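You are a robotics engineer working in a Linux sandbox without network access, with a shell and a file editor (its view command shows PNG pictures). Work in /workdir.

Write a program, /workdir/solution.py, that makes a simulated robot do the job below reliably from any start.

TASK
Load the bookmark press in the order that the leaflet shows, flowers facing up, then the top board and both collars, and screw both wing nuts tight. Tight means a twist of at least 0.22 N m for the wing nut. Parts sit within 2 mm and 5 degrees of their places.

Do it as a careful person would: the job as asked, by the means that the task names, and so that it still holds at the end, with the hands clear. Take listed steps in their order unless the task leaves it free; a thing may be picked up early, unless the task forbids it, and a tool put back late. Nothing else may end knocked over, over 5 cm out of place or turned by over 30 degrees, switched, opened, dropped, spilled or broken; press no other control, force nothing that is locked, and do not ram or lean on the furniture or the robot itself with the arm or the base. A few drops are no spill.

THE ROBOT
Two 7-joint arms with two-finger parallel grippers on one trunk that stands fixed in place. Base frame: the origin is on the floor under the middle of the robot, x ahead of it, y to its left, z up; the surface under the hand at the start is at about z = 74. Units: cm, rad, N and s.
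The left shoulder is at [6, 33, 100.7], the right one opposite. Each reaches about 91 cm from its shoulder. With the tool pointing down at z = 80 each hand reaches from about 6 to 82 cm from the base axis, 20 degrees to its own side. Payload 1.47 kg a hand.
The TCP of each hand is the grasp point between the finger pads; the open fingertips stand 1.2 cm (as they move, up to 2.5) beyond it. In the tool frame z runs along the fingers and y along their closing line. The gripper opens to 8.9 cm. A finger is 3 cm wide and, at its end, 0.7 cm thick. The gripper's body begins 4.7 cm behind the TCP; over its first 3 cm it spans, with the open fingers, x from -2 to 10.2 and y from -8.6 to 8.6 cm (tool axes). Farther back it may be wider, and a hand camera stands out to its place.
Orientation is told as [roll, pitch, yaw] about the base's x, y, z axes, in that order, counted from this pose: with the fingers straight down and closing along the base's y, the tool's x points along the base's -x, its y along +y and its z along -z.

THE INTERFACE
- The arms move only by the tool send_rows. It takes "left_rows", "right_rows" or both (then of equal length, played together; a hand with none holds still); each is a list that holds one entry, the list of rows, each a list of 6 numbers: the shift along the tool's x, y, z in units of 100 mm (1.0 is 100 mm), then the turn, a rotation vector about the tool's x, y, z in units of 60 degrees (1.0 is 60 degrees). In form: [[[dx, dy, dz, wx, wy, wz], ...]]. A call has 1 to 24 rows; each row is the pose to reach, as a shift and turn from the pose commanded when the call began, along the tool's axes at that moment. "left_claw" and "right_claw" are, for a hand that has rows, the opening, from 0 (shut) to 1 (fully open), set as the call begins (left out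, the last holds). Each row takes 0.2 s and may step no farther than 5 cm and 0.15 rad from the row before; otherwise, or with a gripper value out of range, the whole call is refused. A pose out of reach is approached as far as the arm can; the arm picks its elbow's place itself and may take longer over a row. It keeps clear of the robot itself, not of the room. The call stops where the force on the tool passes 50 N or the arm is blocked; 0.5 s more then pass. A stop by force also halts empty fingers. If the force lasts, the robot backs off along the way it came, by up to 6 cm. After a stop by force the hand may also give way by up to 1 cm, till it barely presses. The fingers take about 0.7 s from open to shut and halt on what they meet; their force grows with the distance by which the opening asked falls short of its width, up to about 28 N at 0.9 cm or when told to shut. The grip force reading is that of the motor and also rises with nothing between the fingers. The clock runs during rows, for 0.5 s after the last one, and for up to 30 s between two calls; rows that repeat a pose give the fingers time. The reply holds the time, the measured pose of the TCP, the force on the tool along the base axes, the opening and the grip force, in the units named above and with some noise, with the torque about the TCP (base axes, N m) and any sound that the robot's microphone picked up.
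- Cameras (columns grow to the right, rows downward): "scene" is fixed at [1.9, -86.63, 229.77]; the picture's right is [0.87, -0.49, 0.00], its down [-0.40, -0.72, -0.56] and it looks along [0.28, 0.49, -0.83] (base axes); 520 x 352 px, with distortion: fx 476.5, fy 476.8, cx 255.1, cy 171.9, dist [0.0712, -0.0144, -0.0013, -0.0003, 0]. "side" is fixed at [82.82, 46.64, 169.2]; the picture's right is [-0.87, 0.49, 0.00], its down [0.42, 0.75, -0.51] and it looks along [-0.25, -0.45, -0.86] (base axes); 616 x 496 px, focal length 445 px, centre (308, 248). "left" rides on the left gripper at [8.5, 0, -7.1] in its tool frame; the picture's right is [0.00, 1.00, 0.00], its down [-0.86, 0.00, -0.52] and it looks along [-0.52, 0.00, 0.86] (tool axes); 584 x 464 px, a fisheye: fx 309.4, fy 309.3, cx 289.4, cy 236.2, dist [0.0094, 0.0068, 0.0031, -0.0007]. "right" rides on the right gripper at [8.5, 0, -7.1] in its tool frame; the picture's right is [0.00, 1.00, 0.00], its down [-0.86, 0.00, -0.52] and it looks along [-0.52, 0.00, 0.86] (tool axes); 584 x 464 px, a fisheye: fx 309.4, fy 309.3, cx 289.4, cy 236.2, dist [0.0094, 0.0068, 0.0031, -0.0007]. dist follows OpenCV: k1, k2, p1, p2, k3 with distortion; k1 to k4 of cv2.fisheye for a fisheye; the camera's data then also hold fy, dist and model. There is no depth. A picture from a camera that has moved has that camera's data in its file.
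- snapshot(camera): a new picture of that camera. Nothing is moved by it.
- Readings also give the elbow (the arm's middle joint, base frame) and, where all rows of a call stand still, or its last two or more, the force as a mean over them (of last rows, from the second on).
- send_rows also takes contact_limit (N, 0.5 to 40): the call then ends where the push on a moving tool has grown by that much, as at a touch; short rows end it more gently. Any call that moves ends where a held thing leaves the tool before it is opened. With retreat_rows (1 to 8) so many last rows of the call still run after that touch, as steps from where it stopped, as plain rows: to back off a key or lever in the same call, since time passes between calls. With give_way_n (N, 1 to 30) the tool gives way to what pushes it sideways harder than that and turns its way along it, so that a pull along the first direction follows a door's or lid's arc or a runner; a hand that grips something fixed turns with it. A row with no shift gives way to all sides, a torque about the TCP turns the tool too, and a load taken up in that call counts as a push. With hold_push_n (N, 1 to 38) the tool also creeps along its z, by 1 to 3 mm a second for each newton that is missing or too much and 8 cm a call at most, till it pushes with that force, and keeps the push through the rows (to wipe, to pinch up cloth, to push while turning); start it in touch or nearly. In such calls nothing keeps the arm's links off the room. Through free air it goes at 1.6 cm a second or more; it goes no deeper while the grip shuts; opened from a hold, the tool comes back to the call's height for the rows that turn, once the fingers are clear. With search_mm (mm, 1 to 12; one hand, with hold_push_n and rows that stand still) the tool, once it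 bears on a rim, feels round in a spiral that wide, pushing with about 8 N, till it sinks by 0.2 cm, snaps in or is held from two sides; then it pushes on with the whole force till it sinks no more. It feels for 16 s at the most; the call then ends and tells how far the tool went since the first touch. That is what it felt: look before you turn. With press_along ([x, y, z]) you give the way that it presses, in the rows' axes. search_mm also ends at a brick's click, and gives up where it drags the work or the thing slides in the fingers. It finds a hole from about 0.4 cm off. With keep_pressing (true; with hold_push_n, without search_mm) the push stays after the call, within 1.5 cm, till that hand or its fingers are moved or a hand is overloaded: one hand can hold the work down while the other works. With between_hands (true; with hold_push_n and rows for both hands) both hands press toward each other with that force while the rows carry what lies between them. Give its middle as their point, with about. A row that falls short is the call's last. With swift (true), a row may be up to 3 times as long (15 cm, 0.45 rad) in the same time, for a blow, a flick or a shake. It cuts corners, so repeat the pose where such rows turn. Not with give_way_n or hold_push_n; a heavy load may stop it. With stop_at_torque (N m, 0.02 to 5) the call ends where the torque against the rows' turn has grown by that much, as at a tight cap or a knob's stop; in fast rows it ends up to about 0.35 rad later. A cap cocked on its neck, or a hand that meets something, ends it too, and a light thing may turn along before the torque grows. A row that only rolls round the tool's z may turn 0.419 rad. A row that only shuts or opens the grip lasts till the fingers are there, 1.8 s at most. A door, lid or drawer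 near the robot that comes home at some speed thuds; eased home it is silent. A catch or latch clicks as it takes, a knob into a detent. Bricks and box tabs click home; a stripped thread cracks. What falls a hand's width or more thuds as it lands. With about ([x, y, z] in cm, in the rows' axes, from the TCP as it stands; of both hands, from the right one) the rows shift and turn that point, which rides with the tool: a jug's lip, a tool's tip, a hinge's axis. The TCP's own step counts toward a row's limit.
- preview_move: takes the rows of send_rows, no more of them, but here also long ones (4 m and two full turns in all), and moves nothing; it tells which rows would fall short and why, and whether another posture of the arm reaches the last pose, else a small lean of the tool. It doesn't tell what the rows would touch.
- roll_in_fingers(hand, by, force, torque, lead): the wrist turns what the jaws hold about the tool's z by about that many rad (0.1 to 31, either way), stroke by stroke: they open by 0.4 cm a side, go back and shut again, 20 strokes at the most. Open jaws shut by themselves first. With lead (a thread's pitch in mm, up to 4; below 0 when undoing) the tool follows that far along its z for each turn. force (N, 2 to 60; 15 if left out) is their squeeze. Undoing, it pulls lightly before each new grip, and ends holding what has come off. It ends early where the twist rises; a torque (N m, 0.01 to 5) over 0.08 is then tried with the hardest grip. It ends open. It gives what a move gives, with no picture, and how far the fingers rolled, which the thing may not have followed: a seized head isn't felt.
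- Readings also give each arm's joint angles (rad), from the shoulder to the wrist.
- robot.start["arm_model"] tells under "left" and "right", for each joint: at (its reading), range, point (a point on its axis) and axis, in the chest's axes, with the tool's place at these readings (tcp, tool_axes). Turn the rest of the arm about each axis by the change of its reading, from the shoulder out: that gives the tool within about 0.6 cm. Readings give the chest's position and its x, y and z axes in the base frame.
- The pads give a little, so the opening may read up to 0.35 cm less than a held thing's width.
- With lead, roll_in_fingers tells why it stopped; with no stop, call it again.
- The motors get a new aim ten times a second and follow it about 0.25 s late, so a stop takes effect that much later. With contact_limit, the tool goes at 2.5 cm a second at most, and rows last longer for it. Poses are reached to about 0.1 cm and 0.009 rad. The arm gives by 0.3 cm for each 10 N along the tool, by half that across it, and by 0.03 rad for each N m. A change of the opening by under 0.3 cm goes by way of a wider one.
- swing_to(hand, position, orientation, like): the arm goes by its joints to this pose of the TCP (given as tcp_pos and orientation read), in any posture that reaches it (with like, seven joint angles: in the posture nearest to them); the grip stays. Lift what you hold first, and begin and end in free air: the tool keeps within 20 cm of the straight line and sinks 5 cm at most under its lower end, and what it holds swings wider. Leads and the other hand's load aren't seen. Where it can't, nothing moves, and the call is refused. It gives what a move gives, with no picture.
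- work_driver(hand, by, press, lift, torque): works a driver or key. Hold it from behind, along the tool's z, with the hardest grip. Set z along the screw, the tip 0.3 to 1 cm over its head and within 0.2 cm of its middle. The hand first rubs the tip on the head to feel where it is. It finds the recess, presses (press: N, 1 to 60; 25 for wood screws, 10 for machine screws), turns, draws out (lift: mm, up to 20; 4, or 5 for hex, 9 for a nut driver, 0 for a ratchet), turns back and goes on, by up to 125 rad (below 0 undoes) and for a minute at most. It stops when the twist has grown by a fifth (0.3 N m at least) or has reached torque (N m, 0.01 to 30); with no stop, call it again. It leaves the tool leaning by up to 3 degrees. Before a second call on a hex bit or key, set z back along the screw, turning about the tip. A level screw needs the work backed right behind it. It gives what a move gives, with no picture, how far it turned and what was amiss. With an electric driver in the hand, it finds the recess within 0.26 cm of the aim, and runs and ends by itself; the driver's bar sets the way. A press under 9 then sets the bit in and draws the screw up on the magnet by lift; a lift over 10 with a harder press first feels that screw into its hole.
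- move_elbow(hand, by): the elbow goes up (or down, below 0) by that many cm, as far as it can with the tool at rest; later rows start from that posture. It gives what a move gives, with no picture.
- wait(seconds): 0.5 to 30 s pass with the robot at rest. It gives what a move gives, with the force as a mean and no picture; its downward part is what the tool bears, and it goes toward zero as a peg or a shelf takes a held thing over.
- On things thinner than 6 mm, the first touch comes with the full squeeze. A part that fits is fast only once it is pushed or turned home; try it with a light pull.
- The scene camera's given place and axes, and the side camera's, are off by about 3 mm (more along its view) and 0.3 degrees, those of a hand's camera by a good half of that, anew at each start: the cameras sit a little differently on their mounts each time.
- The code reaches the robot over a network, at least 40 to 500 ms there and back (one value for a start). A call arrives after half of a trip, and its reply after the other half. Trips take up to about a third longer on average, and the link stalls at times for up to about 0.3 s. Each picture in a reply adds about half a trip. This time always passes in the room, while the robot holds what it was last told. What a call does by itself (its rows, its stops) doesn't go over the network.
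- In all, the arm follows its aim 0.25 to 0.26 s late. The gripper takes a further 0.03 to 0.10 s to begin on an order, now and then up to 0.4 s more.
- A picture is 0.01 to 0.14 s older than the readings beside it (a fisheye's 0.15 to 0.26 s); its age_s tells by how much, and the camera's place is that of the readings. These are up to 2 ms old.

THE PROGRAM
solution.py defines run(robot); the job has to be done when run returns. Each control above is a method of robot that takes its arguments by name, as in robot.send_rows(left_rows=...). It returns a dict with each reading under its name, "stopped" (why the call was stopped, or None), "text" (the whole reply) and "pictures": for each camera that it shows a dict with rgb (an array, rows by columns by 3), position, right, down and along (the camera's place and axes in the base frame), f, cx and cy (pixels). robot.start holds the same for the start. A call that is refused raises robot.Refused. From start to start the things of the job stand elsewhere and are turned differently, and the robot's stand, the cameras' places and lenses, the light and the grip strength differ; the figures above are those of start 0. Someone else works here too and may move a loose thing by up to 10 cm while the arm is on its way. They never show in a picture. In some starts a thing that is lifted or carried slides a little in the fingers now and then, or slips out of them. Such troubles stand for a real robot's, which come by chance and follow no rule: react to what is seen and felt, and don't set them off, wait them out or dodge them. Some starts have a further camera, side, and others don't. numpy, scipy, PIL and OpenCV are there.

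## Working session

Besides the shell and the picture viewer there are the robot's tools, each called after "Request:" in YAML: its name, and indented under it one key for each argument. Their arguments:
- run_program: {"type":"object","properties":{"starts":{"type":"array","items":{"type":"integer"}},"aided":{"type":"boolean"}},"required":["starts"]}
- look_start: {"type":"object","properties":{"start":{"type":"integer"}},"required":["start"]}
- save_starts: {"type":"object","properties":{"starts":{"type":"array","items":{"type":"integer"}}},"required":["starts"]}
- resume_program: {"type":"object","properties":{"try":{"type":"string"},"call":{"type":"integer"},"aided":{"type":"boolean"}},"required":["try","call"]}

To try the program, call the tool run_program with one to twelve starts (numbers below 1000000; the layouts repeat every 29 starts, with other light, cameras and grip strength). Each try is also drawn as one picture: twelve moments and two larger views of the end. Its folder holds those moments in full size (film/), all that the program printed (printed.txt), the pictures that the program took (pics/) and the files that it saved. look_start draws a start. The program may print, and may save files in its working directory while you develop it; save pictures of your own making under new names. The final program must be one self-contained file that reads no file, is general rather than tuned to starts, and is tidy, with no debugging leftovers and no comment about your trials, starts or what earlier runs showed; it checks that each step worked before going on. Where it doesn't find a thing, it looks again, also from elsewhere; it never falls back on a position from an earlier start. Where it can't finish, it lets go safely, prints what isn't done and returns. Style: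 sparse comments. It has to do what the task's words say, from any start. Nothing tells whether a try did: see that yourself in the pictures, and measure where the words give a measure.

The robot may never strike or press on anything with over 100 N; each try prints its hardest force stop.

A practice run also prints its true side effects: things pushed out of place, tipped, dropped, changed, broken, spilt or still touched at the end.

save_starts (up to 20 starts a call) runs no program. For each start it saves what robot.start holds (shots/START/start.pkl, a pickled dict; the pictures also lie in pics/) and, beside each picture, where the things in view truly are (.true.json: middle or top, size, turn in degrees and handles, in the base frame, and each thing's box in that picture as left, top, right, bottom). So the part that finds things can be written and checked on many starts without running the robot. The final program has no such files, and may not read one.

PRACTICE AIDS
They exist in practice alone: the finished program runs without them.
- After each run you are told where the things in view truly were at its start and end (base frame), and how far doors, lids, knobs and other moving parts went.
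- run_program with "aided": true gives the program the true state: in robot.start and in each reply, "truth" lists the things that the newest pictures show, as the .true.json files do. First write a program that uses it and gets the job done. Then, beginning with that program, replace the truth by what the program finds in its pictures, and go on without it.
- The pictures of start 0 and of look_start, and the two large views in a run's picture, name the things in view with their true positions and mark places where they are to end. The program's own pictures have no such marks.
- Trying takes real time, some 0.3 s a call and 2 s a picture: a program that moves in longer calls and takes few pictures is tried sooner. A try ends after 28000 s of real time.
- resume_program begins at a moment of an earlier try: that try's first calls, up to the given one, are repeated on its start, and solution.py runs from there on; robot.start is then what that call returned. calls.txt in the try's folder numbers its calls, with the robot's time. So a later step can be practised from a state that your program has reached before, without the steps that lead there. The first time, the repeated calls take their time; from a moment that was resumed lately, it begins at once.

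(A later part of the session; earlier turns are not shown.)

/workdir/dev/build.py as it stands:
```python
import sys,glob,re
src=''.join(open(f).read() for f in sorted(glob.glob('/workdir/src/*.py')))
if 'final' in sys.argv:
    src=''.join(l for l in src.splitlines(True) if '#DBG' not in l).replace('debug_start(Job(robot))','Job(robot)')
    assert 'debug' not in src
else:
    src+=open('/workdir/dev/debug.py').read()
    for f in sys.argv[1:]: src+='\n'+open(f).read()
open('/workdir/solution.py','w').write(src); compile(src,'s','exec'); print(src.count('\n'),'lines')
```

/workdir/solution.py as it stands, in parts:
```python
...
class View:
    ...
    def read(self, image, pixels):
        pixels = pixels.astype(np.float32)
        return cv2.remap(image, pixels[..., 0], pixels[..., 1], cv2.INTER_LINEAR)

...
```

Request:
run_program:
  starts: [531,540,528,534,537,513]

```text
start 531: the program ran to its end; ended at 551 s after 273 calls; force stops 0; side effects: none; picture: runs/043_start531/film.png
truly, at the start (base frame, cm): press base middle [62.6, 9.0, 77.6], turned 116.0 degrees; felt pad middle [56.8, 36.3, 75.4], turned -92.0 degrees; pink blotter middle [56.8, -25.8, 75.3], turned -81.0 degrees; corrugated card middle [40.4, 36.9, 75.4], turned -92.0 degrees; white blotter middle [48.6, 36.6, 75.3], turned -92.0 degrees; corrugated card middle [64.9, -24.5, 75.4], turned -81.0 degrees; blue blotter middle [48.7, -27.1, 75.3], turned -81.0 degrees; felt pad middle [73.0, -23.2, 75.4], turned -81.0 degrees; top board middle [76.1, 44.4, 74.6], turned 72.0 degrees; brass collar middle [47.6, 17.1, 74.5], turned -13.0 degrees; brass collar middle [45.9, -7.9, 74.5], turned 139.0 degrees; wing nut middle [73.8, -1.5, 75.0], turned -108.0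 degrees; wing nut middle [83.6, -21.8, 75.0], turned -96.0 degrees; layer rest middle [52.7, 36.4, 74.6], turned -92.0 degrees; layer rest middle [60.9, -25.1, 74.6], turned -81.0 degrees
truly, at the end (base frame, cm): press base middle [62.5, 8.9, 77.6], turned 117.0 degrees; felt pad middle [56.8, 36.3, 75.4], turned -92.0 degrees; pink blotter middle [62.6, 8.9, 76.2], turned 117.0 degrees; corrugated card middle [40.4, 36.9, 75.4], turned -92.0 degrees; white blotter middle [48.6, 36.6, 75.3], turned -92.0 degrees; corrugated card middle [62.5, 8.9, 76.6], turned 117.0 degrees; blue blotter middle [48.8, -27.1, 75.3], turned -81.0 degrees; felt pad middle [62.5, 8.8, 75.8], turned -63.0 degrees; top board middle [76.1, 44.4, 74.6], turned 72.0 degrees; brass collar middle [47.6, 17.1, 74.5], turned -13.0 degrees; brass collar middle [45.9, -7.9, 74.5], turned 139.0 degrees; wing nut middle [77.3, -7.7, 75.0], turned -133.0 degrees; wing nut middle [83.6, -21.8, 75.0], turned -96.0 degrees; layer rest middle [52.7, 36.4, 74.6], turned -92.0 degrees
Not done: white, card, blue, felt, board, collar, collar, nut, nut (test ends)

start 540: the program ran to its end; ended at 373 s after 171 calls; force stops 0; side effects: none; picture: runs/043_start540/film.png
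truly, at the start (base frame, cm): press base middle [50.0, -0.5, 77.6], turned 10.0 degrees; felt pad middle [61.2, 27.8, 75.4], turned -80.0 degrees; pink blotter middle [46.4, -30.7, 75.3], turned -81.0 degrees; corrugated card middle [45.0, 25.0, 75.4], turned -80.0 degrees; white blotter middle [53.1, 26.4, 75.3], turned -80.0 degrees; corrugated card middle [54.5, -29.4, 75.4], turned -81.0 degrees; blue blotter middle [38.3, -31.9, 75.3], turned -81.0 degrees; felt pad middle [62.6, -28.2, 75.4], turned -81.0 degrees; top board middle [82.0, 36.0, 74.9], turned 38.0 degrees; brass collar middle [72.1, 12.4, 74.5], turned -137.0 degrees; brass collar middle [69.0, -3.2, 74.5], turned 36.0 degrees; wing nut middle [53.4, 11.1, 75.0], turned -23.0 degrees; wing nut middle [70.8, -13.5, 75.0], turned 122.0 degrees; layer rest middle [50.4, -30.0, 74.6], turned -81.0 degrees; layer rest middle [57.1, 27.1, 74.6], turned -80.0 degrees
truly, at the end (base frame, cm): press base middle [50.0, -0.5, 77.6], turned 10.0 degrees; felt pad middle [61.2, 27.8, 75.4], turned -80.0 degrees; pink blotter middle [50.1, -0.4, 76.2], turned 10.0 degrees; corrugated card middle [45.0, 25.0, 75.4], turned -80.0 degrees; white blotter middle [53.1, 26.4, 75.3], turned -80.0 degrees; corrugated card middle [50.0, -0.6, 76.6], turned 10.0 degrees; blue blotter middle [38.6, -31.9, 75.3], turned -81.0 degrees; felt pad middle [50.0, -0.6, 75.8], turned 10.0 degrees; top board middle [82.0, 36.0, 74.9], turned 38.0 degrees; brass collar middle [72.1, 12.4, 74.5], turned -137.0 degrees; brass collar middle [69.0, -3.2, 74.5], turned 36.0 degrees; wing nut middle [53.4, 11.1, 75.0], turned -23.0 degrees; wing nut middle [70.8, -13.5, 75.0], turned 122.0 degrees; layer rest middle [50.7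, -30.0, 74.6], turned -81.0 degrees; layer rest middle [57.1, 27.1, 74.6], turned -80.0 degrees
Not done: white, card, blue, felt, board, collar, collar, nut, nut (test ends)

start 528: the program ran to its end; ended at 344 s after 158 calls; force stops 0; side effects: none; picture: runs/043_start528/film.png
truly, at the start (base frame, cm): press base middle [37.9, 9.0, 77.6], turned 33.0 degrees; felt pad middle [55.6, 37.1, 75.4], turned -72.0 degrees; pink blotter middle [54.5, -24.8, 75.3], turned -76.0 degrees; corrugated card middle [40.0, 31.9, 75.4], turned -72.0 degrees; white blotter middle [47.8, 34.5, 75.3], turned -72.0 degrees; corrugated card middle [62.5, -22.8, 75.4], turned -76.0 degrees; blue blotter middle [46.6, -26.8, 75.3], turned -76.0 degrees; felt pad middle [70.4, -20.9, 75.4], turned -76.0 degrees; top board middle [81.9, 42.8, 74.6], turned -76.0 degrees; brass collar middle [66.0, 19.6, 74.5], turned -19.0 degrees; brass collar middle [69.9, 2.9, 74.5], turned 56.0 degrees; wing nut middle [66.0, 7.9, 75.0], turned 40.0 degrees; wing nut middle [71.6, -3.5, 75.0], turned 148.0 degrees; layer rest middle [51.7, 35.8, 74.6], turned -72.0 degrees; layer rest middle [58.5, -23.8, 74.6], turned -76.0 degrees
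truly, at the end (base frame, cm): press base middle [37.9, 9.0, 77.6], turned 33.0 degrees; felt pad middle [55.6, 37.1, 75.4], turned -72.0 degrees; pink blotter middle [37.9, 9.1, 76.2], turned 33.0 degrees; corrugated card middle [40.0, 31.9, 75.4], turned -72.0 degrees; white blotter middle [47.8, 34.5, 75.3], turned -72.0 degrees; corrugated card middle [37.9, 9.0, 76.6], turned 33.0 degrees; blue blotter middle [46.6, -26.8, 75.3], turned -76.0 degrees; felt pad middle [38.1, 8.9, 75.8], turned 33.0 degrees; top board middle [81.9, 42.8, 74.6], turned -76.0 degrees; brass collar middle [66.0, 19.6, 74.5], turned -19.0 degrees; brass collar middle [69.9, 2.9, 74.5], turned 56.0 degrees; wing nut middle [66.0, 7.9, 75.0], turned 40.0 degrees; wing nut middle [71.6, -3.5, 75.0], turned 148.0 degrees; layer rest middle [51.7, 35.8, 74.6], turned -72.0 degrees
Not done: white, card, blue, felt, board, collar, collar, nut, nut (test ends)

start 534: the program ran to its end; ended at 385 s after 160 calls; force stops 0; side effects: none; picture: runs/043_start534/film.png
truly, at the start (base frame, cm): press base middle [53.4, -1.4, 77.6], turned 96.0 degrees; felt pad middle [60.1, 26.4, 75.4], turned -102.0 degrees; pink blotter middle [50.9, -32.4, 75.3], turned -110.0 degrees; corrugated card middle [44.1, 30.0, 75.4], turned -102.0 degrees; white blotter middle [52.1, 28.2, 75.3], turned -102.0 degrees; corrugated card middle [58.6, -35.2, 75.4], turned -110.0 degrees; blue blotter middle [43.2, -29.6, 75.3], turned -110.0 degrees; felt pad middle [66.3, -38.0, 75.4], turned -110.0 degrees; top board middle [84.5, 31.1, 74.6], turned 124.0 degrees; brass collar middle [84.5, -31.0, 74.5], turned 29.0 degrees; brass collar middle [71.0, -19.0, 74.5],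 turned 69.0 degrees; wing nut middle [62.9, -3.4, 75.0], turned -20.0 degrees; wing nut middle [43.9, 1.7, 75.0], turned 135.0 degrees; layer rest middle [56.1, 27.3, 74.6], turned -102.0 degrees; layer rest middle [54.8, -33.8, 74.6], turned -110.0 degrees
truly, at the end (base frame, cm): press base middle [53.4, -1.4, 77.6], turned 96.0 degrees; felt pad middle [60.1, 26.4, 75.4], turned -102.0 degrees; pink blotter middle [53.5, -1.4, 76.2], turned -84.0 degrees; corrugated card middle [44.1, 30.0, 75.4], turned -102.0 degrees; white blotter middle [52.1, 28.2, 75.3], turned -102.0 degrees; corrugated card middle [53.4, -1.4, 76.6], turned -84.0 degrees; blue blotter middle [43.2, -29.6, 75.3], turned -110.0 degrees; felt pad middle [53.4, -1.5, 75.8], turned -84.0 degrees; top board middle [84.5, 31.1, 74.6], turned 124.0 degrees; brass collar middle [84.5, -31.0, 74.5], turned 29.0 degrees; brass collar middle [71.0, -19.0, 74.5], turned 69.0 degrees; wing nut middle [62.9, -3.4, 75.0], turned -20.0 degrees; wing nut middle [43.9, 1.7, 75.0], turned 135.0 degrees; layer rest middle [54.8, -33.8, 74.6], turned -110.0 degrees; layer rest middle [56.1, 27.3, 74.6], turned -102.0 degrees
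Not done: white, card, blue, felt, board, collar, collar, nut, nut (test ends)

start 537: the program ran to its end; ended at 367 s after 156 calls; force stops 0; side effects: none; picture: runs/043_start537/film.png
truly, at the start (base frame, cm): press base middle [38.3, -4.0, 77.6], turned -177.0 degrees; felt pad middle [61.3, 23.3, 75.4], turned -105.0 degrees; pink blotter middle [52.2, -33.9, 75.3], turned -91.0 degrees; corrugated card middle [45.4, 27.5, 75.4], turned -105.0 degrees; white blotter middle [53.4, 25.4, 75.3], turned -105.0 degrees; corrugated card middle [60.4, -34.0, 75.4], turned -91.0 degrees; blue blotter middle [44.0, -33.7, 75.3], turned -91.0 degrees; felt pad middle [68.6, -34.2, 75.4], turned -91.0 degrees; top board middle [69.2, 21.2, 75.8], turned -105.0 degrees; brass collar middle [55.8, -2.7, 74.5], turned -76.0 degrees; brass collar middle [70.9, -16.2, 74.5], turned -137.0 degrees; wing nut middle [48.9, 7.2, 75.0], turned 60.0 degrees; wing nut middle [63.0, -8.1, 75.0], turned 124.0 degrees; layer rest middle [56.3, -33.9, 74.6], turned -91.0 degrees; layer rest middle [57.3, 24.3, 74.6], turned -105.0 degrees
truly, at the end (base frame, cm): press base middle [38.3, -4.0, 77.6], turned -177.0 degrees; felt pad middle [61.3, 23.3, 75.4], turned -105.0 degrees; pink blotter middle [38.3, -4.0, 76.2], turned -177.0 degrees; corrugated card middle [45.4, 27.5, 75.4], turned -105.0 degrees; white blotter middle [53.4, 25.4, 75.3], turned -105.0 degrees; corrugated card middle [38.3, -4.0, 76.6], turned -177.0 degrees; blue blotter middle [44.2, -33.7, 75.3], turned -91.0 degrees; felt pad middle [38.2, -4.1, 75.8], turned -177.0 degrees; top board middle [69.2, 21.2, 75.8], turned -105.0 degrees; brass collar middle [55.8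, -2.7, 74.5], turned -76.0 degrees; brass collar middle [70.9, -16.2, 74.5], turned -137.0 degrees; wing nut middle [48.9, 7.2, 75.0], turned 60.0 degrees; wing nut middle [63.0, -8.1, 75.0], turned 124.0 degrees; layer rest middle [56.5, -33.9, 74.6], turned -91.0 degrees
Not done: white, card, blue, felt, board, collar, collar, nut, nut (test ends)

start 513: the program ran to its end; ended at 516 s after 220 calls; force stops 0; side effects: none; picture: runs/043_start513/film.png
truly, at the start (base frame, cm): press base middle [55.1, -4.6, 77.6], turned -91.0 degrees; felt pad middle [63.6, 25.2, 75.4], turned -81.0 degrees; pink blotter middle [47.2, -34.1, 75.3], turned -102.0 degrees; corrugated card middle [47.4, 22.7, 75.4], turned -81.0 degrees; white blotter middle [55.5, 23.9, 75.3], turned -81.0 degrees; corrugated card middle [55.2, -35.9, 75.4], turned -102.0 degrees; blue blotter middle [39.2, -32.4, 75.3], turned -102.0 degrees; felt pad middle [63.2, -37.6, 75.4], turned -102.0 degrees; top board middle [75.3, 30.0, 75.8], turned -86.0 degrees; brass collar middle [65.0, 3.0, 74.5], turned -159.0 degrees; brass collar middle [62.5, 7.1, 74.5], turned 79.0 degrees; wing nut middle [47.7, 2.8, 75.0], turned -114.0 degrees; wing nut middle [74.9, 11.8, 75.0], turned 99.0 degrees; layer rest middle [59.6, 24.5, 74.6], turned -81.0 degrees; layer rest middle [51.2, -35.0, 74.6], turned -102.0 degrees
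truly, at the end (base frame, cm): press base middle [55.1, -4.6, 77.6], turned -91.0 degrees; felt pad middle [55.1, -4.6, 75.8], turned -91.0 degrees; pink blotter middle [55.0, -4.6, 76.2], turned -91.0 degrees; corrugated card middle [55.2, -4.6, 76.6], turned -91.0 degrees; white blotter middle [55.5, 23.9, 75.3], turned -81.0 degrees; corrugated card middle [55.2, -35.8, 75.4], turned -103.0 degrees; blue blotter middle [39.3, -32.4, 75.3], turned -102.0 degrees; felt pad middle [61.9, -37.9, 75.4], turned -102.0 degrees; top board middle [75.3, 30.0, 75.8], turned -86.0 degrees; brass collar middle [65.0, 3.0, 74.5], turned -159.0 degrees; brass collar middle [62.5, 7.1, 74.5], turned 79.0 degrees; wing nut middle [47.7, 2.8, 75.0], turned -114.0 degrees; wing nut middle [74.9, 11.8, 75.0], turned 99.0 degrees; layer rest middle [51.3, -35.0, 74.6], turned -102.0 degrees
Not done: white, card, blue, felt, board, collar, collar, nut, nut (test ends)
```

```bash
cd /workdir; for d in runs/043_*; do echo "== $d $(tail -1 $d/printed.txt | cut -d'(' -f2)"; grep -E "INJECT|fetch|tip over|drag |shove |DONE|LOST" $d/log.txt | awk '/INJECT/{p=1} p{printf "%s %s %s; ",$1,$2,$3} /DONE/{if(p)print ""; p=0}'; done; sed -n 283,662p src/d_job.py
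```

```text
== runs/043_start513 test ends)
[40] INJECT n; [42] LOST felt; [48] drag felt; [58] LOST felt; [64] fetch felt; [81] DONE felt; 
[91] INJECT n; [93] LOST pink; [99] fetch pink; [110] fetch pink; [115] drag pink; [125] LOST pink; [131] fetch pink; [147] fetch pink; [164] DONE pink; 
[174] INJECT n; [176] LOST card; [183] drag card; [193] LOST card; [199] fetch card; [216] DONE card; 
== runs/043_start528 test ends)
[41] INJECT n; [43] LOST felt; [49] fetch felt; [54] fetch felt; [74] DONE felt; 
[83] INJECT n; [85] LOST pink; [91] drag pink; [98] LOST pink; [104] fetch pink; [121] DONE pink; 
[130] INJECT n; [132] LOST card; [138] fetch card; [155] DONE card; 
== runs/043_start531 test ends)
[41] INJECT n; [43] LOST felt; [49] fetch felt; [63] LOST felt; [75] fetch felt; [85] fetch felt; [90] LOST felt; [96] shove felt; [106] LOST felt; [112] fetch felt; [122] fetch felt; [127] fetch felt; [145] fetch felt; [179] DONE felt; 
[189] INJECT n; [191] LOST pink; [197] fetch pink; [207] fetch pink; [234] DONE pink; 
[244] INJECT n; [246] LOST card; [252] fetch card; [269] DONE card; 
== runs/043_start534 test ends)
[40] INJECT n; [42] LOST felt; [48] fetch felt; [61] LOST felt; [67] fetch felt; [87] DONE felt; 
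[96] INJECT n; [98] LOST pink; [104] fetch pink; [124] DONE pink; 
[133] INJECT n; [135] LOST card; [141] fetch card; [157] DONE card; 
== runs/043_start537 test ends)
[41] INJECT n; [43] LOST felt; [49] drag felt; [59] LOST felt; [65] fetch felt; [82] DONE felt; 
[91] INJECT n; [93] LOST pink; [99] fetch pink; [119] DONE pink; 
[128] INJECT n; [130] LOST card; [136] fetch card; [153] DONE card; 
== runs/043_start540 test ends)
[41] INJECT n; [43] LOST felt; [49] drag felt; [59] LOST felt; [65] fetch felt; [87] DONE felt; 
[96] INJECT n; [98] LOST pink; [104] fetch pink; [114] fetch pink; [133] DONE pink; 
[142] INJECT n; [144] LOST card; [150] fetch card; [168] DONE card; 
            if thing.pose.at(grip.feet)[:, 2].min() > TABLE:
                hand = hand_boxes(grip.opening) + hand_boxes(grip.width)
                if arm.can_be_at(thing.pose * grip.pose, 5, hand, cloud, 0.2):
                    yield arm, grip

    def seats(self, kind):
        """The poses that the part may end in."""
        base, top = self.base.pose, self.top - TABLE
        if kind not in ("collar", "nut"):
            return [base * level(0, 0, top, yaw) for yaw in (0, np.pi)]
        return [base * level(end * STUD_X, 0, top + (kind == "nut"), yaw) for end, fitted in self.on_stud.items()
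                if len(fitted) == (kind == "nut") for yaw in np.arange(12) * np.pi / 6]

    def seat_for(self, arm, kind, held):
        """The seat that this arm gets to best with the part as it is held, or None."""
        cloud, boxes = self.cloud(press=False), hand_boxes(FULL_OPENING)
        tools = [seat * held.inv() for seat in self.seats(kind)]
        for tool in sorted(tools, key=lambda t: abs(arm.twist(t.p, t.R)) + 0.05 * norm(t.p - arm.shoulder)):
            seat, turns = tool * held, either_way(0.8, 1.6) if kind == "nut" else [0]
            if all(arm.can_be_at(tool.turned(turn), TIP_Z + 1.5 - seat.p[2], boxes, cloud, 0.8) for turn in turns):
                return seat
        return None

    def straight_way(self, thing):
        """An arm and grip with which the part goes from where it lies onto the press, or a toppled one is stood up."""
        return next(((arm, grip) for arm, grip in self.takes(thing, True)
                     if thing.toppled or self.seat_for(arm, thing.kind, grip.pose.inv())), None)

    def free_places(self, arm):
        """The places at which the held part can be put down, the nearest first."""
        held, cloud, now = arm.held, self.cloud(), arm.pose * arm.held.pose
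        spots = grid(np.arange(38, 74, 3), np.arange(-54, 55, 3), [TABLE], np.arange(12) * np.pi / 6)
        places = [level(*spot) for spot in spots]
        all_known = len(self.layers) + sum(not t.small for t in self.loose) + 1 >= len(ORDER)
        if all_known and not held.small:
            places += [rest.pose * level(*at) for rest in self.rests for at in grid([0], SLOTS, [RAIL_TOP], [0, np.pi])]
        places.sort(key=lambda at: norm(at.p - now.p) + 4 * abs(wrap(at.yaw - now.yaw)) - 12 * (at.p[2] > TABLE))
        hand = hand_boxes(arm.opening + 1.5)
        for margin, place in itertools.product((1.5, 0.5), places):
            tool, (x, y, _) = place * held.pose.inv(), held.put(place).body(30).T
            near = min(norm((place.p - other.shoulder)[:2]) for other in self.arms) < 69
            if near and x.min() > 35 and abs(y).max() < 57 and arm.reaches(tool.p, tool.R):
                lift, gap = (0.3, 0.15) if place.p[2] > TABLE else (0, margin)
                roomy = room_round(held.put(place.moved(lift * UP)), cloud) > gap
                if roomy and arm.can_be_at(tool.moved(0.3 * UP), 4, hand, cloud):
                    yield place

    # ---- taking and putting down

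    def recognise_small(self, view, thing):
        """As recognise. The last sighting stands if the press hides the part from here."""
        p, fits = thing.pose.p, []
        if not thing.toppled:
            found = [t for t in spot_small(view, p[2]) if t.kind == thing.kind and same_place(t, thing)]
            fits = [fit_small(view, thing.kind, t.pose.p, (7, 7, 5, 4, 3, 2, 2)) for t in found + [thing]]
            fits = [fit for fit in fits if support(view, fit).get(0, 0) > 0.6]
        if thing.kind == "toppled nut":
            seen = match_nut([view], p)
            fits = [thing] if seen.score > 0.45 and norm(seen.pose.p - p) < 0.7 else []
        elif thing.kind.endswith("collar") and not fits:
            seen = fit_toppled_collar(view, p, either_way(0.5))
            debug("on rim", seen.pose.p, seen.pose.yaw, support(view, seen))  #DBG
            fits = [seen] if quality(view, seen) > 0.72 else []
        hidden = p[2] < TABLE + 1 and any(self.behind_press(view, corner) for corner in thing.body(9)[::2])
        return next(iter(fits), thing if hidden else None)

    def recognise(self, arm, thing):
        """The part as the hand's camera shows it, if it is about where it was thought to be."""
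        views, reaches = [arm.look()], (12, 9, 7, 5, 4, 3, 2, 2)
        if thing.small:
            return self.recognise_small(views[0], thing)
        if thing is self.base:
            return self.base if self.sight_press(views[0]) else None
        seen = lay_flat(views, refine(views, thing, LOOSE, reaches))
        if seen.pose.tilt > 0.01 or not borne_out(views[0], seen):
            here, across = arm.aim, heading(seen.pose.yaw + np.pi / 2)
            self.travel(arm, here.moved(4 * UP + 5 * across * np.sign(across @ (arm.shoulder - here.p))))
            views.append(arm.look())
            self.arrive(arm, here)
            seen = best_fit(views, [seen, thing], reaches)
        debug_seen(views[0], thing, seen)  #DBG
        thing.face_down &= plate_kind(views[0], seen.pose, seen.size[2]) != thing.kind
        return seen if any(borne_out(view, seen) for view in views) else None

    def plate_in_hand(self, arm, view):
        """Measures how the held plate sits in the fingers. False if the picture doesn't show it there."""
        tries = grid([0, -1, 1, -2, 2], [0, -0.35, 0.35], [0, -0.12, 0.12, -0.3, 0.3])
        best, pivot = (0.0, None), Pose([0, 0, arm.held.pose.p[2]])
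        for x, z, pitch in sorted(tries, key=lambda t: norm(t / [1, 0.35, 0.12])):
            guess = view.tool * pivot * Pose([x, 0, z], rot(0, pitch, 0)) * pivot.inv() * arm.held.pose
            fit = refine([view], Thing(arm.held.kind, guess), IN_JAWS, (9, 7, 5, 4, 3, 2, 2))
            shares = list(support(view, fit).values()) or [0]
            best = max(best, (0.7 * np.mean(shares) + 0.3 * min(shares), fit), key=lambda b: b[0])
            if best[0] > 0.75:
                break
        if best[0] > 0.5:
            arm.held.pose = view.tool.inv() * best[1].pose
        debug_held(arm, view, best)  #DBG
        return best[0] > 0.5

    def small_in_hand(self, arm, view, first=False):
        """Measures where the held collar or nut sits. False if it has slid, for one picture can't tell which way."""
        guess = Thing(arm.held.kind, view.tool * arm.held.pose)
        fit = refine([view], guess, upright(0.3, 0.1), (6, 5, 4, 3, 2, 2))
        change = fit.pose.p - guess.pose.p
        steady = norm(change) < (0.35 if first else 0.16) and quality(view, fit, 2) > 0.62
        debug("small", fit.kind, arm.held.pose.p, (view.tool.inv() * fit.pose).p, support(view, fit), steady)  #DBG
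        if steady:
            arm.held.pose = view.tool.inv() * fit.pose.moved(0 * change if first else -0.5 * change)
        else:  #DBG
            debug_draw(view, fit, "small")  #DBG
        return steady

    def in_hand(self, arm, view):
        seen = self.small_in_hand(arm, view) if arm.held.small else self.plate_in_hand(arm, view)
        if not seen:
            arm.check_hold()
        return seen

    def approach(self, arm, thing, tool):
        """Looks at the part from over the tool's pose. False if it lies so differently that it needs a new plan."""
        before, hand, cloud = thing.pose, hand_boxes(FULL_OPENING), self.cloud(thing)
        height = next((z for z in (5, 6.5) if clearance(tool.moved(z * UP), hand, cloud) > 0.4), 8)
        self.arrive(arm, tool.moved(height * UP))
        seen = self.recognise(arm, thing)
        if not seen:
            self.forget(thing)
            raise Lost(before.p)
        yaw = before.yaw + (0 if thing.kind == "collar" else wrap(seen.pose.yaw - before.yaw, np.pi))
        thing.pose = seen.pose * level(0, 0, 0, yaw - seen.pose.yaw)
        change, same, thing.kind = before.inv() * thing.pose, seen.kind == thing.kind, seen.kind
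        return same and norm(change.p) < 0.5 and norm(rotvec(change.R)) < (0.2 if thing.small else 0.05)

    def grasp(self, arm, grip, thing):
        """Shuts the fingers on the part. False if that has to be planned anew."""
        if not self.approach(arm, thing, thing.pose * grip.pose):
            return False
        tool = thing.pose * grip.pose
        arm.go(tool.moved((thing.size[2] + 1.2) * UP), opening=grip.opening, stride=1.5)
        if arm.feel_to(tool) and arm.pose.p[2] > tool.p[2] + 0.25:
            if thing.kind in ORDER:
                self.bumps.append(arm.pose.at(finger_corners(arm.opening)))
        elif arm.shut_on(grip):
            return True
        else:
            arm.set_jaws(grip.opening)
        arm.go(tool.moved(5 * UP))
        return False

    def lift(self, arm, thing):
        """Lifts the part that the fingers have just shut on; they have centred it, and squared a plate."""
        held = arm.pose.inv() * thing.pose
        if not thing.small:
            bite, across = Pose([0, 0, held.p[2]]), held.R[:, 1] * np.sign(held.R[1, 1])
            held = bite * Pose([0, 0, 0], rot_onto(across, vec(0, 1, 0))) * bite.inv() * held
        held.p[1] = 0
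        arm.held, arm.held_width = thing.put(held), arm.opening
        self.forget(thing)
        if thing.small:
            self.small_in_hand(arm, arm.look(), first=True)
        on_studs = any(thing.covers(self.tip(end)) for end in (-1, 1))
        arm.rise(TIP_Z + 3 - thing.pose.p[2] if on_studs else 2.5, stride=1.0)
        if not thing.small:
            self.in_hand(arm, arm.look())

    def set_down(self, arm, place):
        self.arrive(arm, (place * arm.held.pose.inv()).moved(2 * UP))
        if not arm.held.small:
            self.in_hand(arm, arm.look())
        tool = place * arm.held.pose.inv()
        arm.go(tool.moved(1.5 * UP))
        arm.feel_to(tool.moved(-0.1 * UP), limit=3)
        self.loose.append(arm.held.put(place))
        arm.let_go(arm.opening + 1.5)
        arm.rise(4, stride=2)

    def restage(self, arm):
        """Puts the held part down, if it can be at a place from which it goes straight onto the press."""
        places = itertools.islice(self.free_places(arm), 300)
        handy = (place for place in places if self.straight_way(arm.held.put(place)))
        place = next(handy, None) or next(self.free_places(arm), None)
        debug("restage", place and place.p)  #DBG
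        if not place:
            raise Trouble(f"there is no room to put the {arm.held.kind} down")
        self.set_down(arm, place)

    def stand_up(self, arm, grip, thing):
        """Puts a toppled part down to be looked at anew: upright if the hand can tilt so far, else more handily."""
        arm.held, arm.held_width = thing.put(grip.pose.inv()), arm.opening
        if grip.plain:
            tool = pointing_down([0, 0, 0], 0, 1.1)
            x, z = (tool * arm.held.pose).p[0], tool.at(finger_corners(arm.opening))[:, 2].min()
            arm.held = Thing(thing.kind.split()[1], tool.inv() * level(x, 0, z - 0.1, np.pi / 2))
        self.forget(thing)
        arm.rise(4, stride=1.0)
        self.restage(arm)
        raise Lost(self.loose.pop().pose.p)

    def turn_over(self, arm):
        """Holds the plate up on end for the other hand to take from behind. Gives the arm that then has it."""
        other, plate = self.arms[arm is self.arms[0]], arm.held
        held = plate.pose * level(0, 0, 0, np.pi * (plate.pose.R[0, 0] < 0))
        front = pointing_down([42, 0, 100], -arm.sign * np.pi / 2, np.pi / 2) * Pose([0, 0, 2], rot(np.pi, 0, 0))
        self.arrive(arm, front * held.inv())
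        back, offset = arm.pose * held * Pose([0, 0, plate.size[2]], rot(np.pi, 0, 0)), held.inv().p[0]
        grip = Grip(plate.kind, 0, 0, offset=offset - np.copysign(4.6, offset), depth=plate.size[2] + 0.4)
        ready, tool = (back * Pose([0, 0, gap]) * grip.pose for gap in (8, 0))
        taken = not (other.go(ready) or other.feel_to(tool)) and other.shut_on(grip)
        debug("handover", taken, other.pose.p - tool.p, other.opening)  #DBG
        if taken:
            other.held, other.held_width = Thing(plate.kind, other.pose.inv() * back, plate.score), other.opening
        keeper, self.active = (other, arm) if taken else (arm, other)
        self.active.let_go(FULL_OPENING)
        self.active.go(self.active.aim * Pose([0, 0, -12]))
        return keeper

    def drags(self, thing):
        """Ways to draw a part under the fingertips to where it is easy to grip: (arm, tool poses, its last place)."""
        cloud, hand, on_rest = self.cloud(thing), hand_boxes(0 if thing.small else 2), self.lies_on_rest(thing)
        flat = level(*thing.pose.p[:2], TABLE + RAIL_TOP * on_rest, thing.pose.yaw)
        obstacles = cloud[cloud[:, 2] > flat.p[2] + 0.1] if on_rest else cloud
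        offsets, slides = ([0], [0]) if thing.small else (either_way(6.5), either_way(6, 11, 16))
        if thing.pose.tilt > 0.3:  # down a slope the fingertips would only slip
            slides = slides[1:]
        moves = grid([3, 5, 7, 9, 12, 15], np.arange(16) * np.pi / 8, offsets, slides)
        for far, way, x, slide in sorted(moves, key=lambda move: move[0] + abs(move[3])):
            path = [Thing(thing.kind, pose) for pose in trail(flat, x, slide * flat.R[:, 0], far * heading(way))]
            rubs = np.diff([part.covers(obstacles).sum() for part in path[::3]]).max() > 0
            if rubs or room_round(path[-1], obstacles) < 1 + 1.5 * on_rest or path[-1].pose.p[0] < 33:
                continue
            if not any(grip.cost < 2.5 for _, grip in itertools.islice(self.takes(path[-1], False, thing), 1)):
                continue
            for lean, turn, arm in itertools.product((0, 0.35, 0.65, 0.95), either_way(0.5, 1.57), self.arms):
                tool = pointing_down(thing.pose.at([x, 0, thing.size[2]]), arm.bearing(flat.p) + turn, lean)
                tool = tool * Pose([1.5 * (lean > 0), 0, -fingertip(2)])
                tools = [part.pose * flat.inv() * tool for part in path]
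                sunk = tools[-1].moved((TABLE - thing.pose.p[2]) * UP)
                if all(arm.can_be_at(pose, 5, hand, cloud) for pose in (tool, tools[10], sunk)):
                    debug("drag", thing.kind, thing.pose.p, thing.pose.tilt, slide, far, way, x, lean, turn, arm.side, path[-1].pose.p, path[-1].pose.yaw)  #DBG
                    yield arm, tools, path[-1].pose
                    break

    def shoves(self, thing):
        """Ways to push a part along from behind, past the press if it is up against that. As for drags."""
        cloud, hand, behind = self.cloud(thing), hand_boxes(0), max(thing.size[:2]) / 2 + 2.5
        yaws = self.base.pose.yaw + np.arange(16) * np.pi / 8 if thing.small else thing.pose.yaw + vec(0, np.pi)
        asides = vec(*either_way(0.7, 1.4, 2.1)) * (0.6 if thing.small else np.cos(thing.pose.tilt))
        postures = grid([0, 0.35, 0.65], asides, either_way(1.57, 0.8, 2.35, 3.14)[1:] + [0])
        for spare_small, far, yaw in grid([True, False], [10, 7, 13, 17], yaws):
            flat = Thing(thing.kind, level(*thing.pose.p[:2], TABLE, yaw))
            goal = flat.put(flat.pose * Pose([far, 0, 0]))
            obstacles = ((self.cloud(thing, False, spare_small), 0.5), (self.cloud(thing, small=False), -1.8))
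            if goal.body(9)[:, 0].min() < 27 or any(goal.covers(*o).sum() > flat.covers(*o).sum() for o in obstacles):
                continue
            if thing.small and room_round(goal, cloud) < 1 + spare_small:
                continue
            for (lean, aside, turn), arm in itertools.product(postures, self.arms):
                tool = pointing_down(flat.pose.at([-behind, aside, 1.5 * np.sin(lean)]), yaw + turn, lean)
                tool = tool * Pose([0, 0, -fingertip(0)])
                tools = [tool.moved(x * heading(yaw)) for x in np.linspace(0, far + 1.5, 21)]
                if all(arm.can_be_at(tool, 5, hand, cloud) for tool in tools[::2]):
                    debug("shove", thing.kind, thing.pose.p, thing.pose.tilt, far, yaw, lean, aside, turn, arm.side, goal.pose.p)  #DBG
                    yield arm, tools + tools[-3:-2], goal.pose
                    break

    def tip_over(self, plate):
        """Tips a plate that stands steeply away from the press by its upper edge, if a fingertip gets behind that."""
        across = heading(plate.pose.yaw + np.pi / 2)
        away, cloud = across * np.sign(across @ (plate.pose.p - self.base.pose.p)), self.cloud(plate)
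        postures = grid([1.5, 0.9, 0.4], [0, 0.35, 0.65], either_way(1.57) + [np.pi], either_way(3, 6))
        for (depth, lean, turn, x), arm in itertools.product(postures, self.arms):
            foot, edge = sorted(plate.pose.at(grid([x], [-2.6, 2.6], [plate.size[2] / 2])), key=lambda p: p[2])
            start = edge - 3 * away + (1.5 * np.sin(lean) - depth) * UP
            tool = pointing_down(start, plate.pose.yaw + turn, lean) * Pose([0, 0, -fingertip(0)])
            tools = [tool.moved(far * away) for far in np.linspace(0, 4.5 + (foot - edge) @ away, 4)]
            if all(arm.can_be_at(tool, 5, hand_boxes(0), cloud, 0.35) for tool in tools):
                debug("tip over", plate.kind, plate.pose.p, plate.pose.tilt, depth, lean, turn, x, arm.side)  #DBG
                self.arrive(arm, tool.moved(5 * UP))
                arm.set_jaws(0)
                arm.feel_to(*tools)
                arm.rise(5)
                self.forget(plate)
                raise Lost(foot + 2.6 * away)

    def nudge(self, thing, patience):
        """Drags or shoves an awkward part in a way not yet tried on it as it lies. False if there is none."""
        tried = [means for means, before in self.nudged if coincide(before, thing)]
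        no_purchase = thing.toppled or thing.kind == "nut" or (thing.pose.tilt > 0.05 and self.crowds_press(thing))
        for means in sorted((self.shoves, self.drags) if no_purchase else (self.drags, self.shoves), key=tried.count):
            count, dragging = tried.count(means), means == self.drags
            for arm, tools, goal in itertools.islice(means(thing), count, patience):
                if not self.approach(arm, thing, tools[0]):
                    return True
                arm.set_jaws(2 if dragging and not thing.small else 0)
                arm.go(tools[0].moved(1.5 * UP), stride=1)
                arm.feel_to(tools[0].moved((-1.0 if dragging else -0.2) * UP), limit=2)
                push = 1.5 if self.lies_on_rest(thing) else 4 if dragging else 2  # a firm push takes the rest along
                arm.play([tool.raised_to(arm.aim.p[2]) for tool in tools[:1] * 2 + tools],
                         hold_push_n=push, press_along=(-UP @ arm.aim.R).tolist())
                arm.rise(5, stride=1)
                self.nudged.append((means, thing))
                self.forget(thing)
                raise Lost(goal.p)
        return False

    def fetch(self, kind):
        """Ends with such a part in a hand that can fit it, after putting it down nearer if need be."""
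        for attempt in range(12):
            parts = self.parts(kind)[:self.steps.count(kind)]
            if not parts:
                self.search(kind)
                continue
            parts = list(filter(self.crowds_press, parts)) or list(filter(self.crowds_others, parts)) or parts
            plans = [(*way, t) for t in parts for way in [self.straight_way(t)] if way]
            straight = bool(plans)
            plans = plans or [(*way, t) for t in parts for way in itertools.islice(self.takes(t, False), 1)]
            arm, grip, thing = min(plans, key=lambda plan: plan[1].cost + 0.3 * (plan[0] is not self.active),
                                   default=(None, None, parts[0]))
            if thing.pose.tilt > 0.9:
                self.tip_over(thing)
            awkward = not grip or attempt > 7 or (grip.cost > 3.5 and not thing.small)
            if awkward and self.nudge(thing, 1 if grip else 4):
                continue
            if not grip:
                self.forget(thing)
                raise Lost(thing.pose.p)
            debug("fetch", kind, thing.pose.p, arm.side, straight, "cost", grip.cost, "skew", grip.skew, grip.pose.p)  #DBG
            if self.grasp(arm, grip, thing):
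                if thing.toppled:
                    self.stand_up(arm, grip, thing)
                self.lift(arm, thing)
                if straight and not thing.face_down:
                    return arm
                self.restage(self.turn_over(arm) if straight else arm)
        raise Trouble(f"the {kind} could not be gripped")

    # ---- the press

    def stud_reach(self, base):
        """The reach to spare for a hand upright over the farther stud."""
        tools = [pointing_down(base.at([end * STUD_X, 0, STUD_TOP + 4.3]), 0) for end in (-1, 1)]
        return min(max(arm.spare_reach(tool.p, tool.R) for arm in self.arms) for tool in tools)

    def draw_press_near(self):
        """Slides the press a little toward the robot if a stud is out of reach."""
        for _ in range(4):
            if self.stud_reach(self.base.pose) > 1.2:
                return
            cloud, start = self.cloud(press=False), self.base.pose
            goals = [level(*start.p + far * heading(way), start.yaw + turn) for far, way, turn in
                     grid([1, 2, 3, 4, 6, 9], np.arange(16) * np.pi / 8, np.linspace(-0.3, 0.3, 7))]
            goals.sort(key=lambda g: norm(g.p - start.p) + 8 * abs(wrap(g.yaw - start.yaw)))
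            goals = (g for g in goals if self.stud_reach(g) > 2 and room_round(Thing("base", g), cloud) > 0.5)
            goal = next(goals, None)
            way = goal and next(((arm, grip) for arm, grip in self.takes(self.base, False) if not grip.skew
                                 and arm.can_be_at(goal * grip.pose, 5, hand_boxes(FULL_OPENING), cloud)), None)
            if not way:
                break
            arm, grip = way
            debug("draw", start.p, start.yaw, goal.p, goal.yaw, arm.side, grip.cost, grip.pose.p)  #DBG
            if self.grasp(arm, grip, self.base):
                arm.go(goal * self.base.pose.inv() * arm.aim, stride=0.5)
                arm.set_jaws(FULL_OPENING)
                self.adopt_base(goal)
                arm.rise(8)
                self.locate_press(arm)
        raise Trouble("the studs are out of reach")

    def sight_tip(self, view, end):
        tip = spot_tip(view, self.tip(end), 1.0 if "board" in self.layers else 0.45)
        if tip is not None:
            self.base.pose = self.base.pose.moved(tip - self.tip(end))
        return tip is not None

    def sight_press(self, view):
        """Measures the press anew, first by its uppermost part and then by its studs. False if it isn't there."""
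        lid = refine([view], self.lid(), FLAT, (9, 7, 5, 4, 3, 2, 2))
        debug("lid", lid.kind, self.lid().pose.local(lid.pose.p), wrap(lid.pose.yaw - self.base.pose.yaw), support(view, lid), plate_kind(view, lid.pose, lid.size[2]), "share", threaded_share(view, lid))  #DBG
        bare = not any(self.on_stud.values())
        if (threaded_share if bare else edge_share)(view, lid) < 0.58 or not looks_like(view, lid):
```

```bash
cd /workdir && python dev/build.py final && cp solution.py dev/final_v12.py && wc -l solution.py && awk 'length>120' solution.py | wc -l; grep -n -i -E "debug|DBG|open\(|pickle|import " solution.py; python - <<'E'
import ast,re
src=open('/workdir/solution.py').read()
t=ast.parse(src)
for n in ast.walk(t):
    if isinstance(n,(ast.FunctionDef,ast.ClassDef)) and not n.name.startswith('__'):
        if len(re.findall(r'\b'+n.name+r'\b',src))<2: print('unused',n.name)
for n in t.body:
    if isinstance(n,ast.Assign):
        for x in ast.walk(n.targets[0]):
            if isinstance(x,ast.Name) and len(re.findall(r'\b'+x.id+r'\b',src))<2: print('unused const',x.id)
import importlib.util
s=importlib.util.spec_from_file_location('s','/workdir/solution.py');m=importlib.util.module_from_spec(s);s.loader.exec_module(m);print('ok',m.run)
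E
tail -14 solution.py
```

```text
1974 lines
1974 solution.py
0
2:import contextlib
3:import functools
4:import itertools
6:import cv2
7:import numpy as np
8:from scipy.spatial.transform import Rotation
ok <function run at 0x7fcd1726c400>
        arm.rise(4)
        self.travel(arm, arm.home)


def run(robot):
    job = Job(robot)
    try:
        job.survey()
        while job.steps:
            job.install(job.steps[0])
            job.steps.pop(0)
    except (Trouble, Lost, Unreached, robot.Refused) as trouble:
        print(f"Not done: {', '.join(job.steps)} ({trouble})")
    job.withdraw()
```

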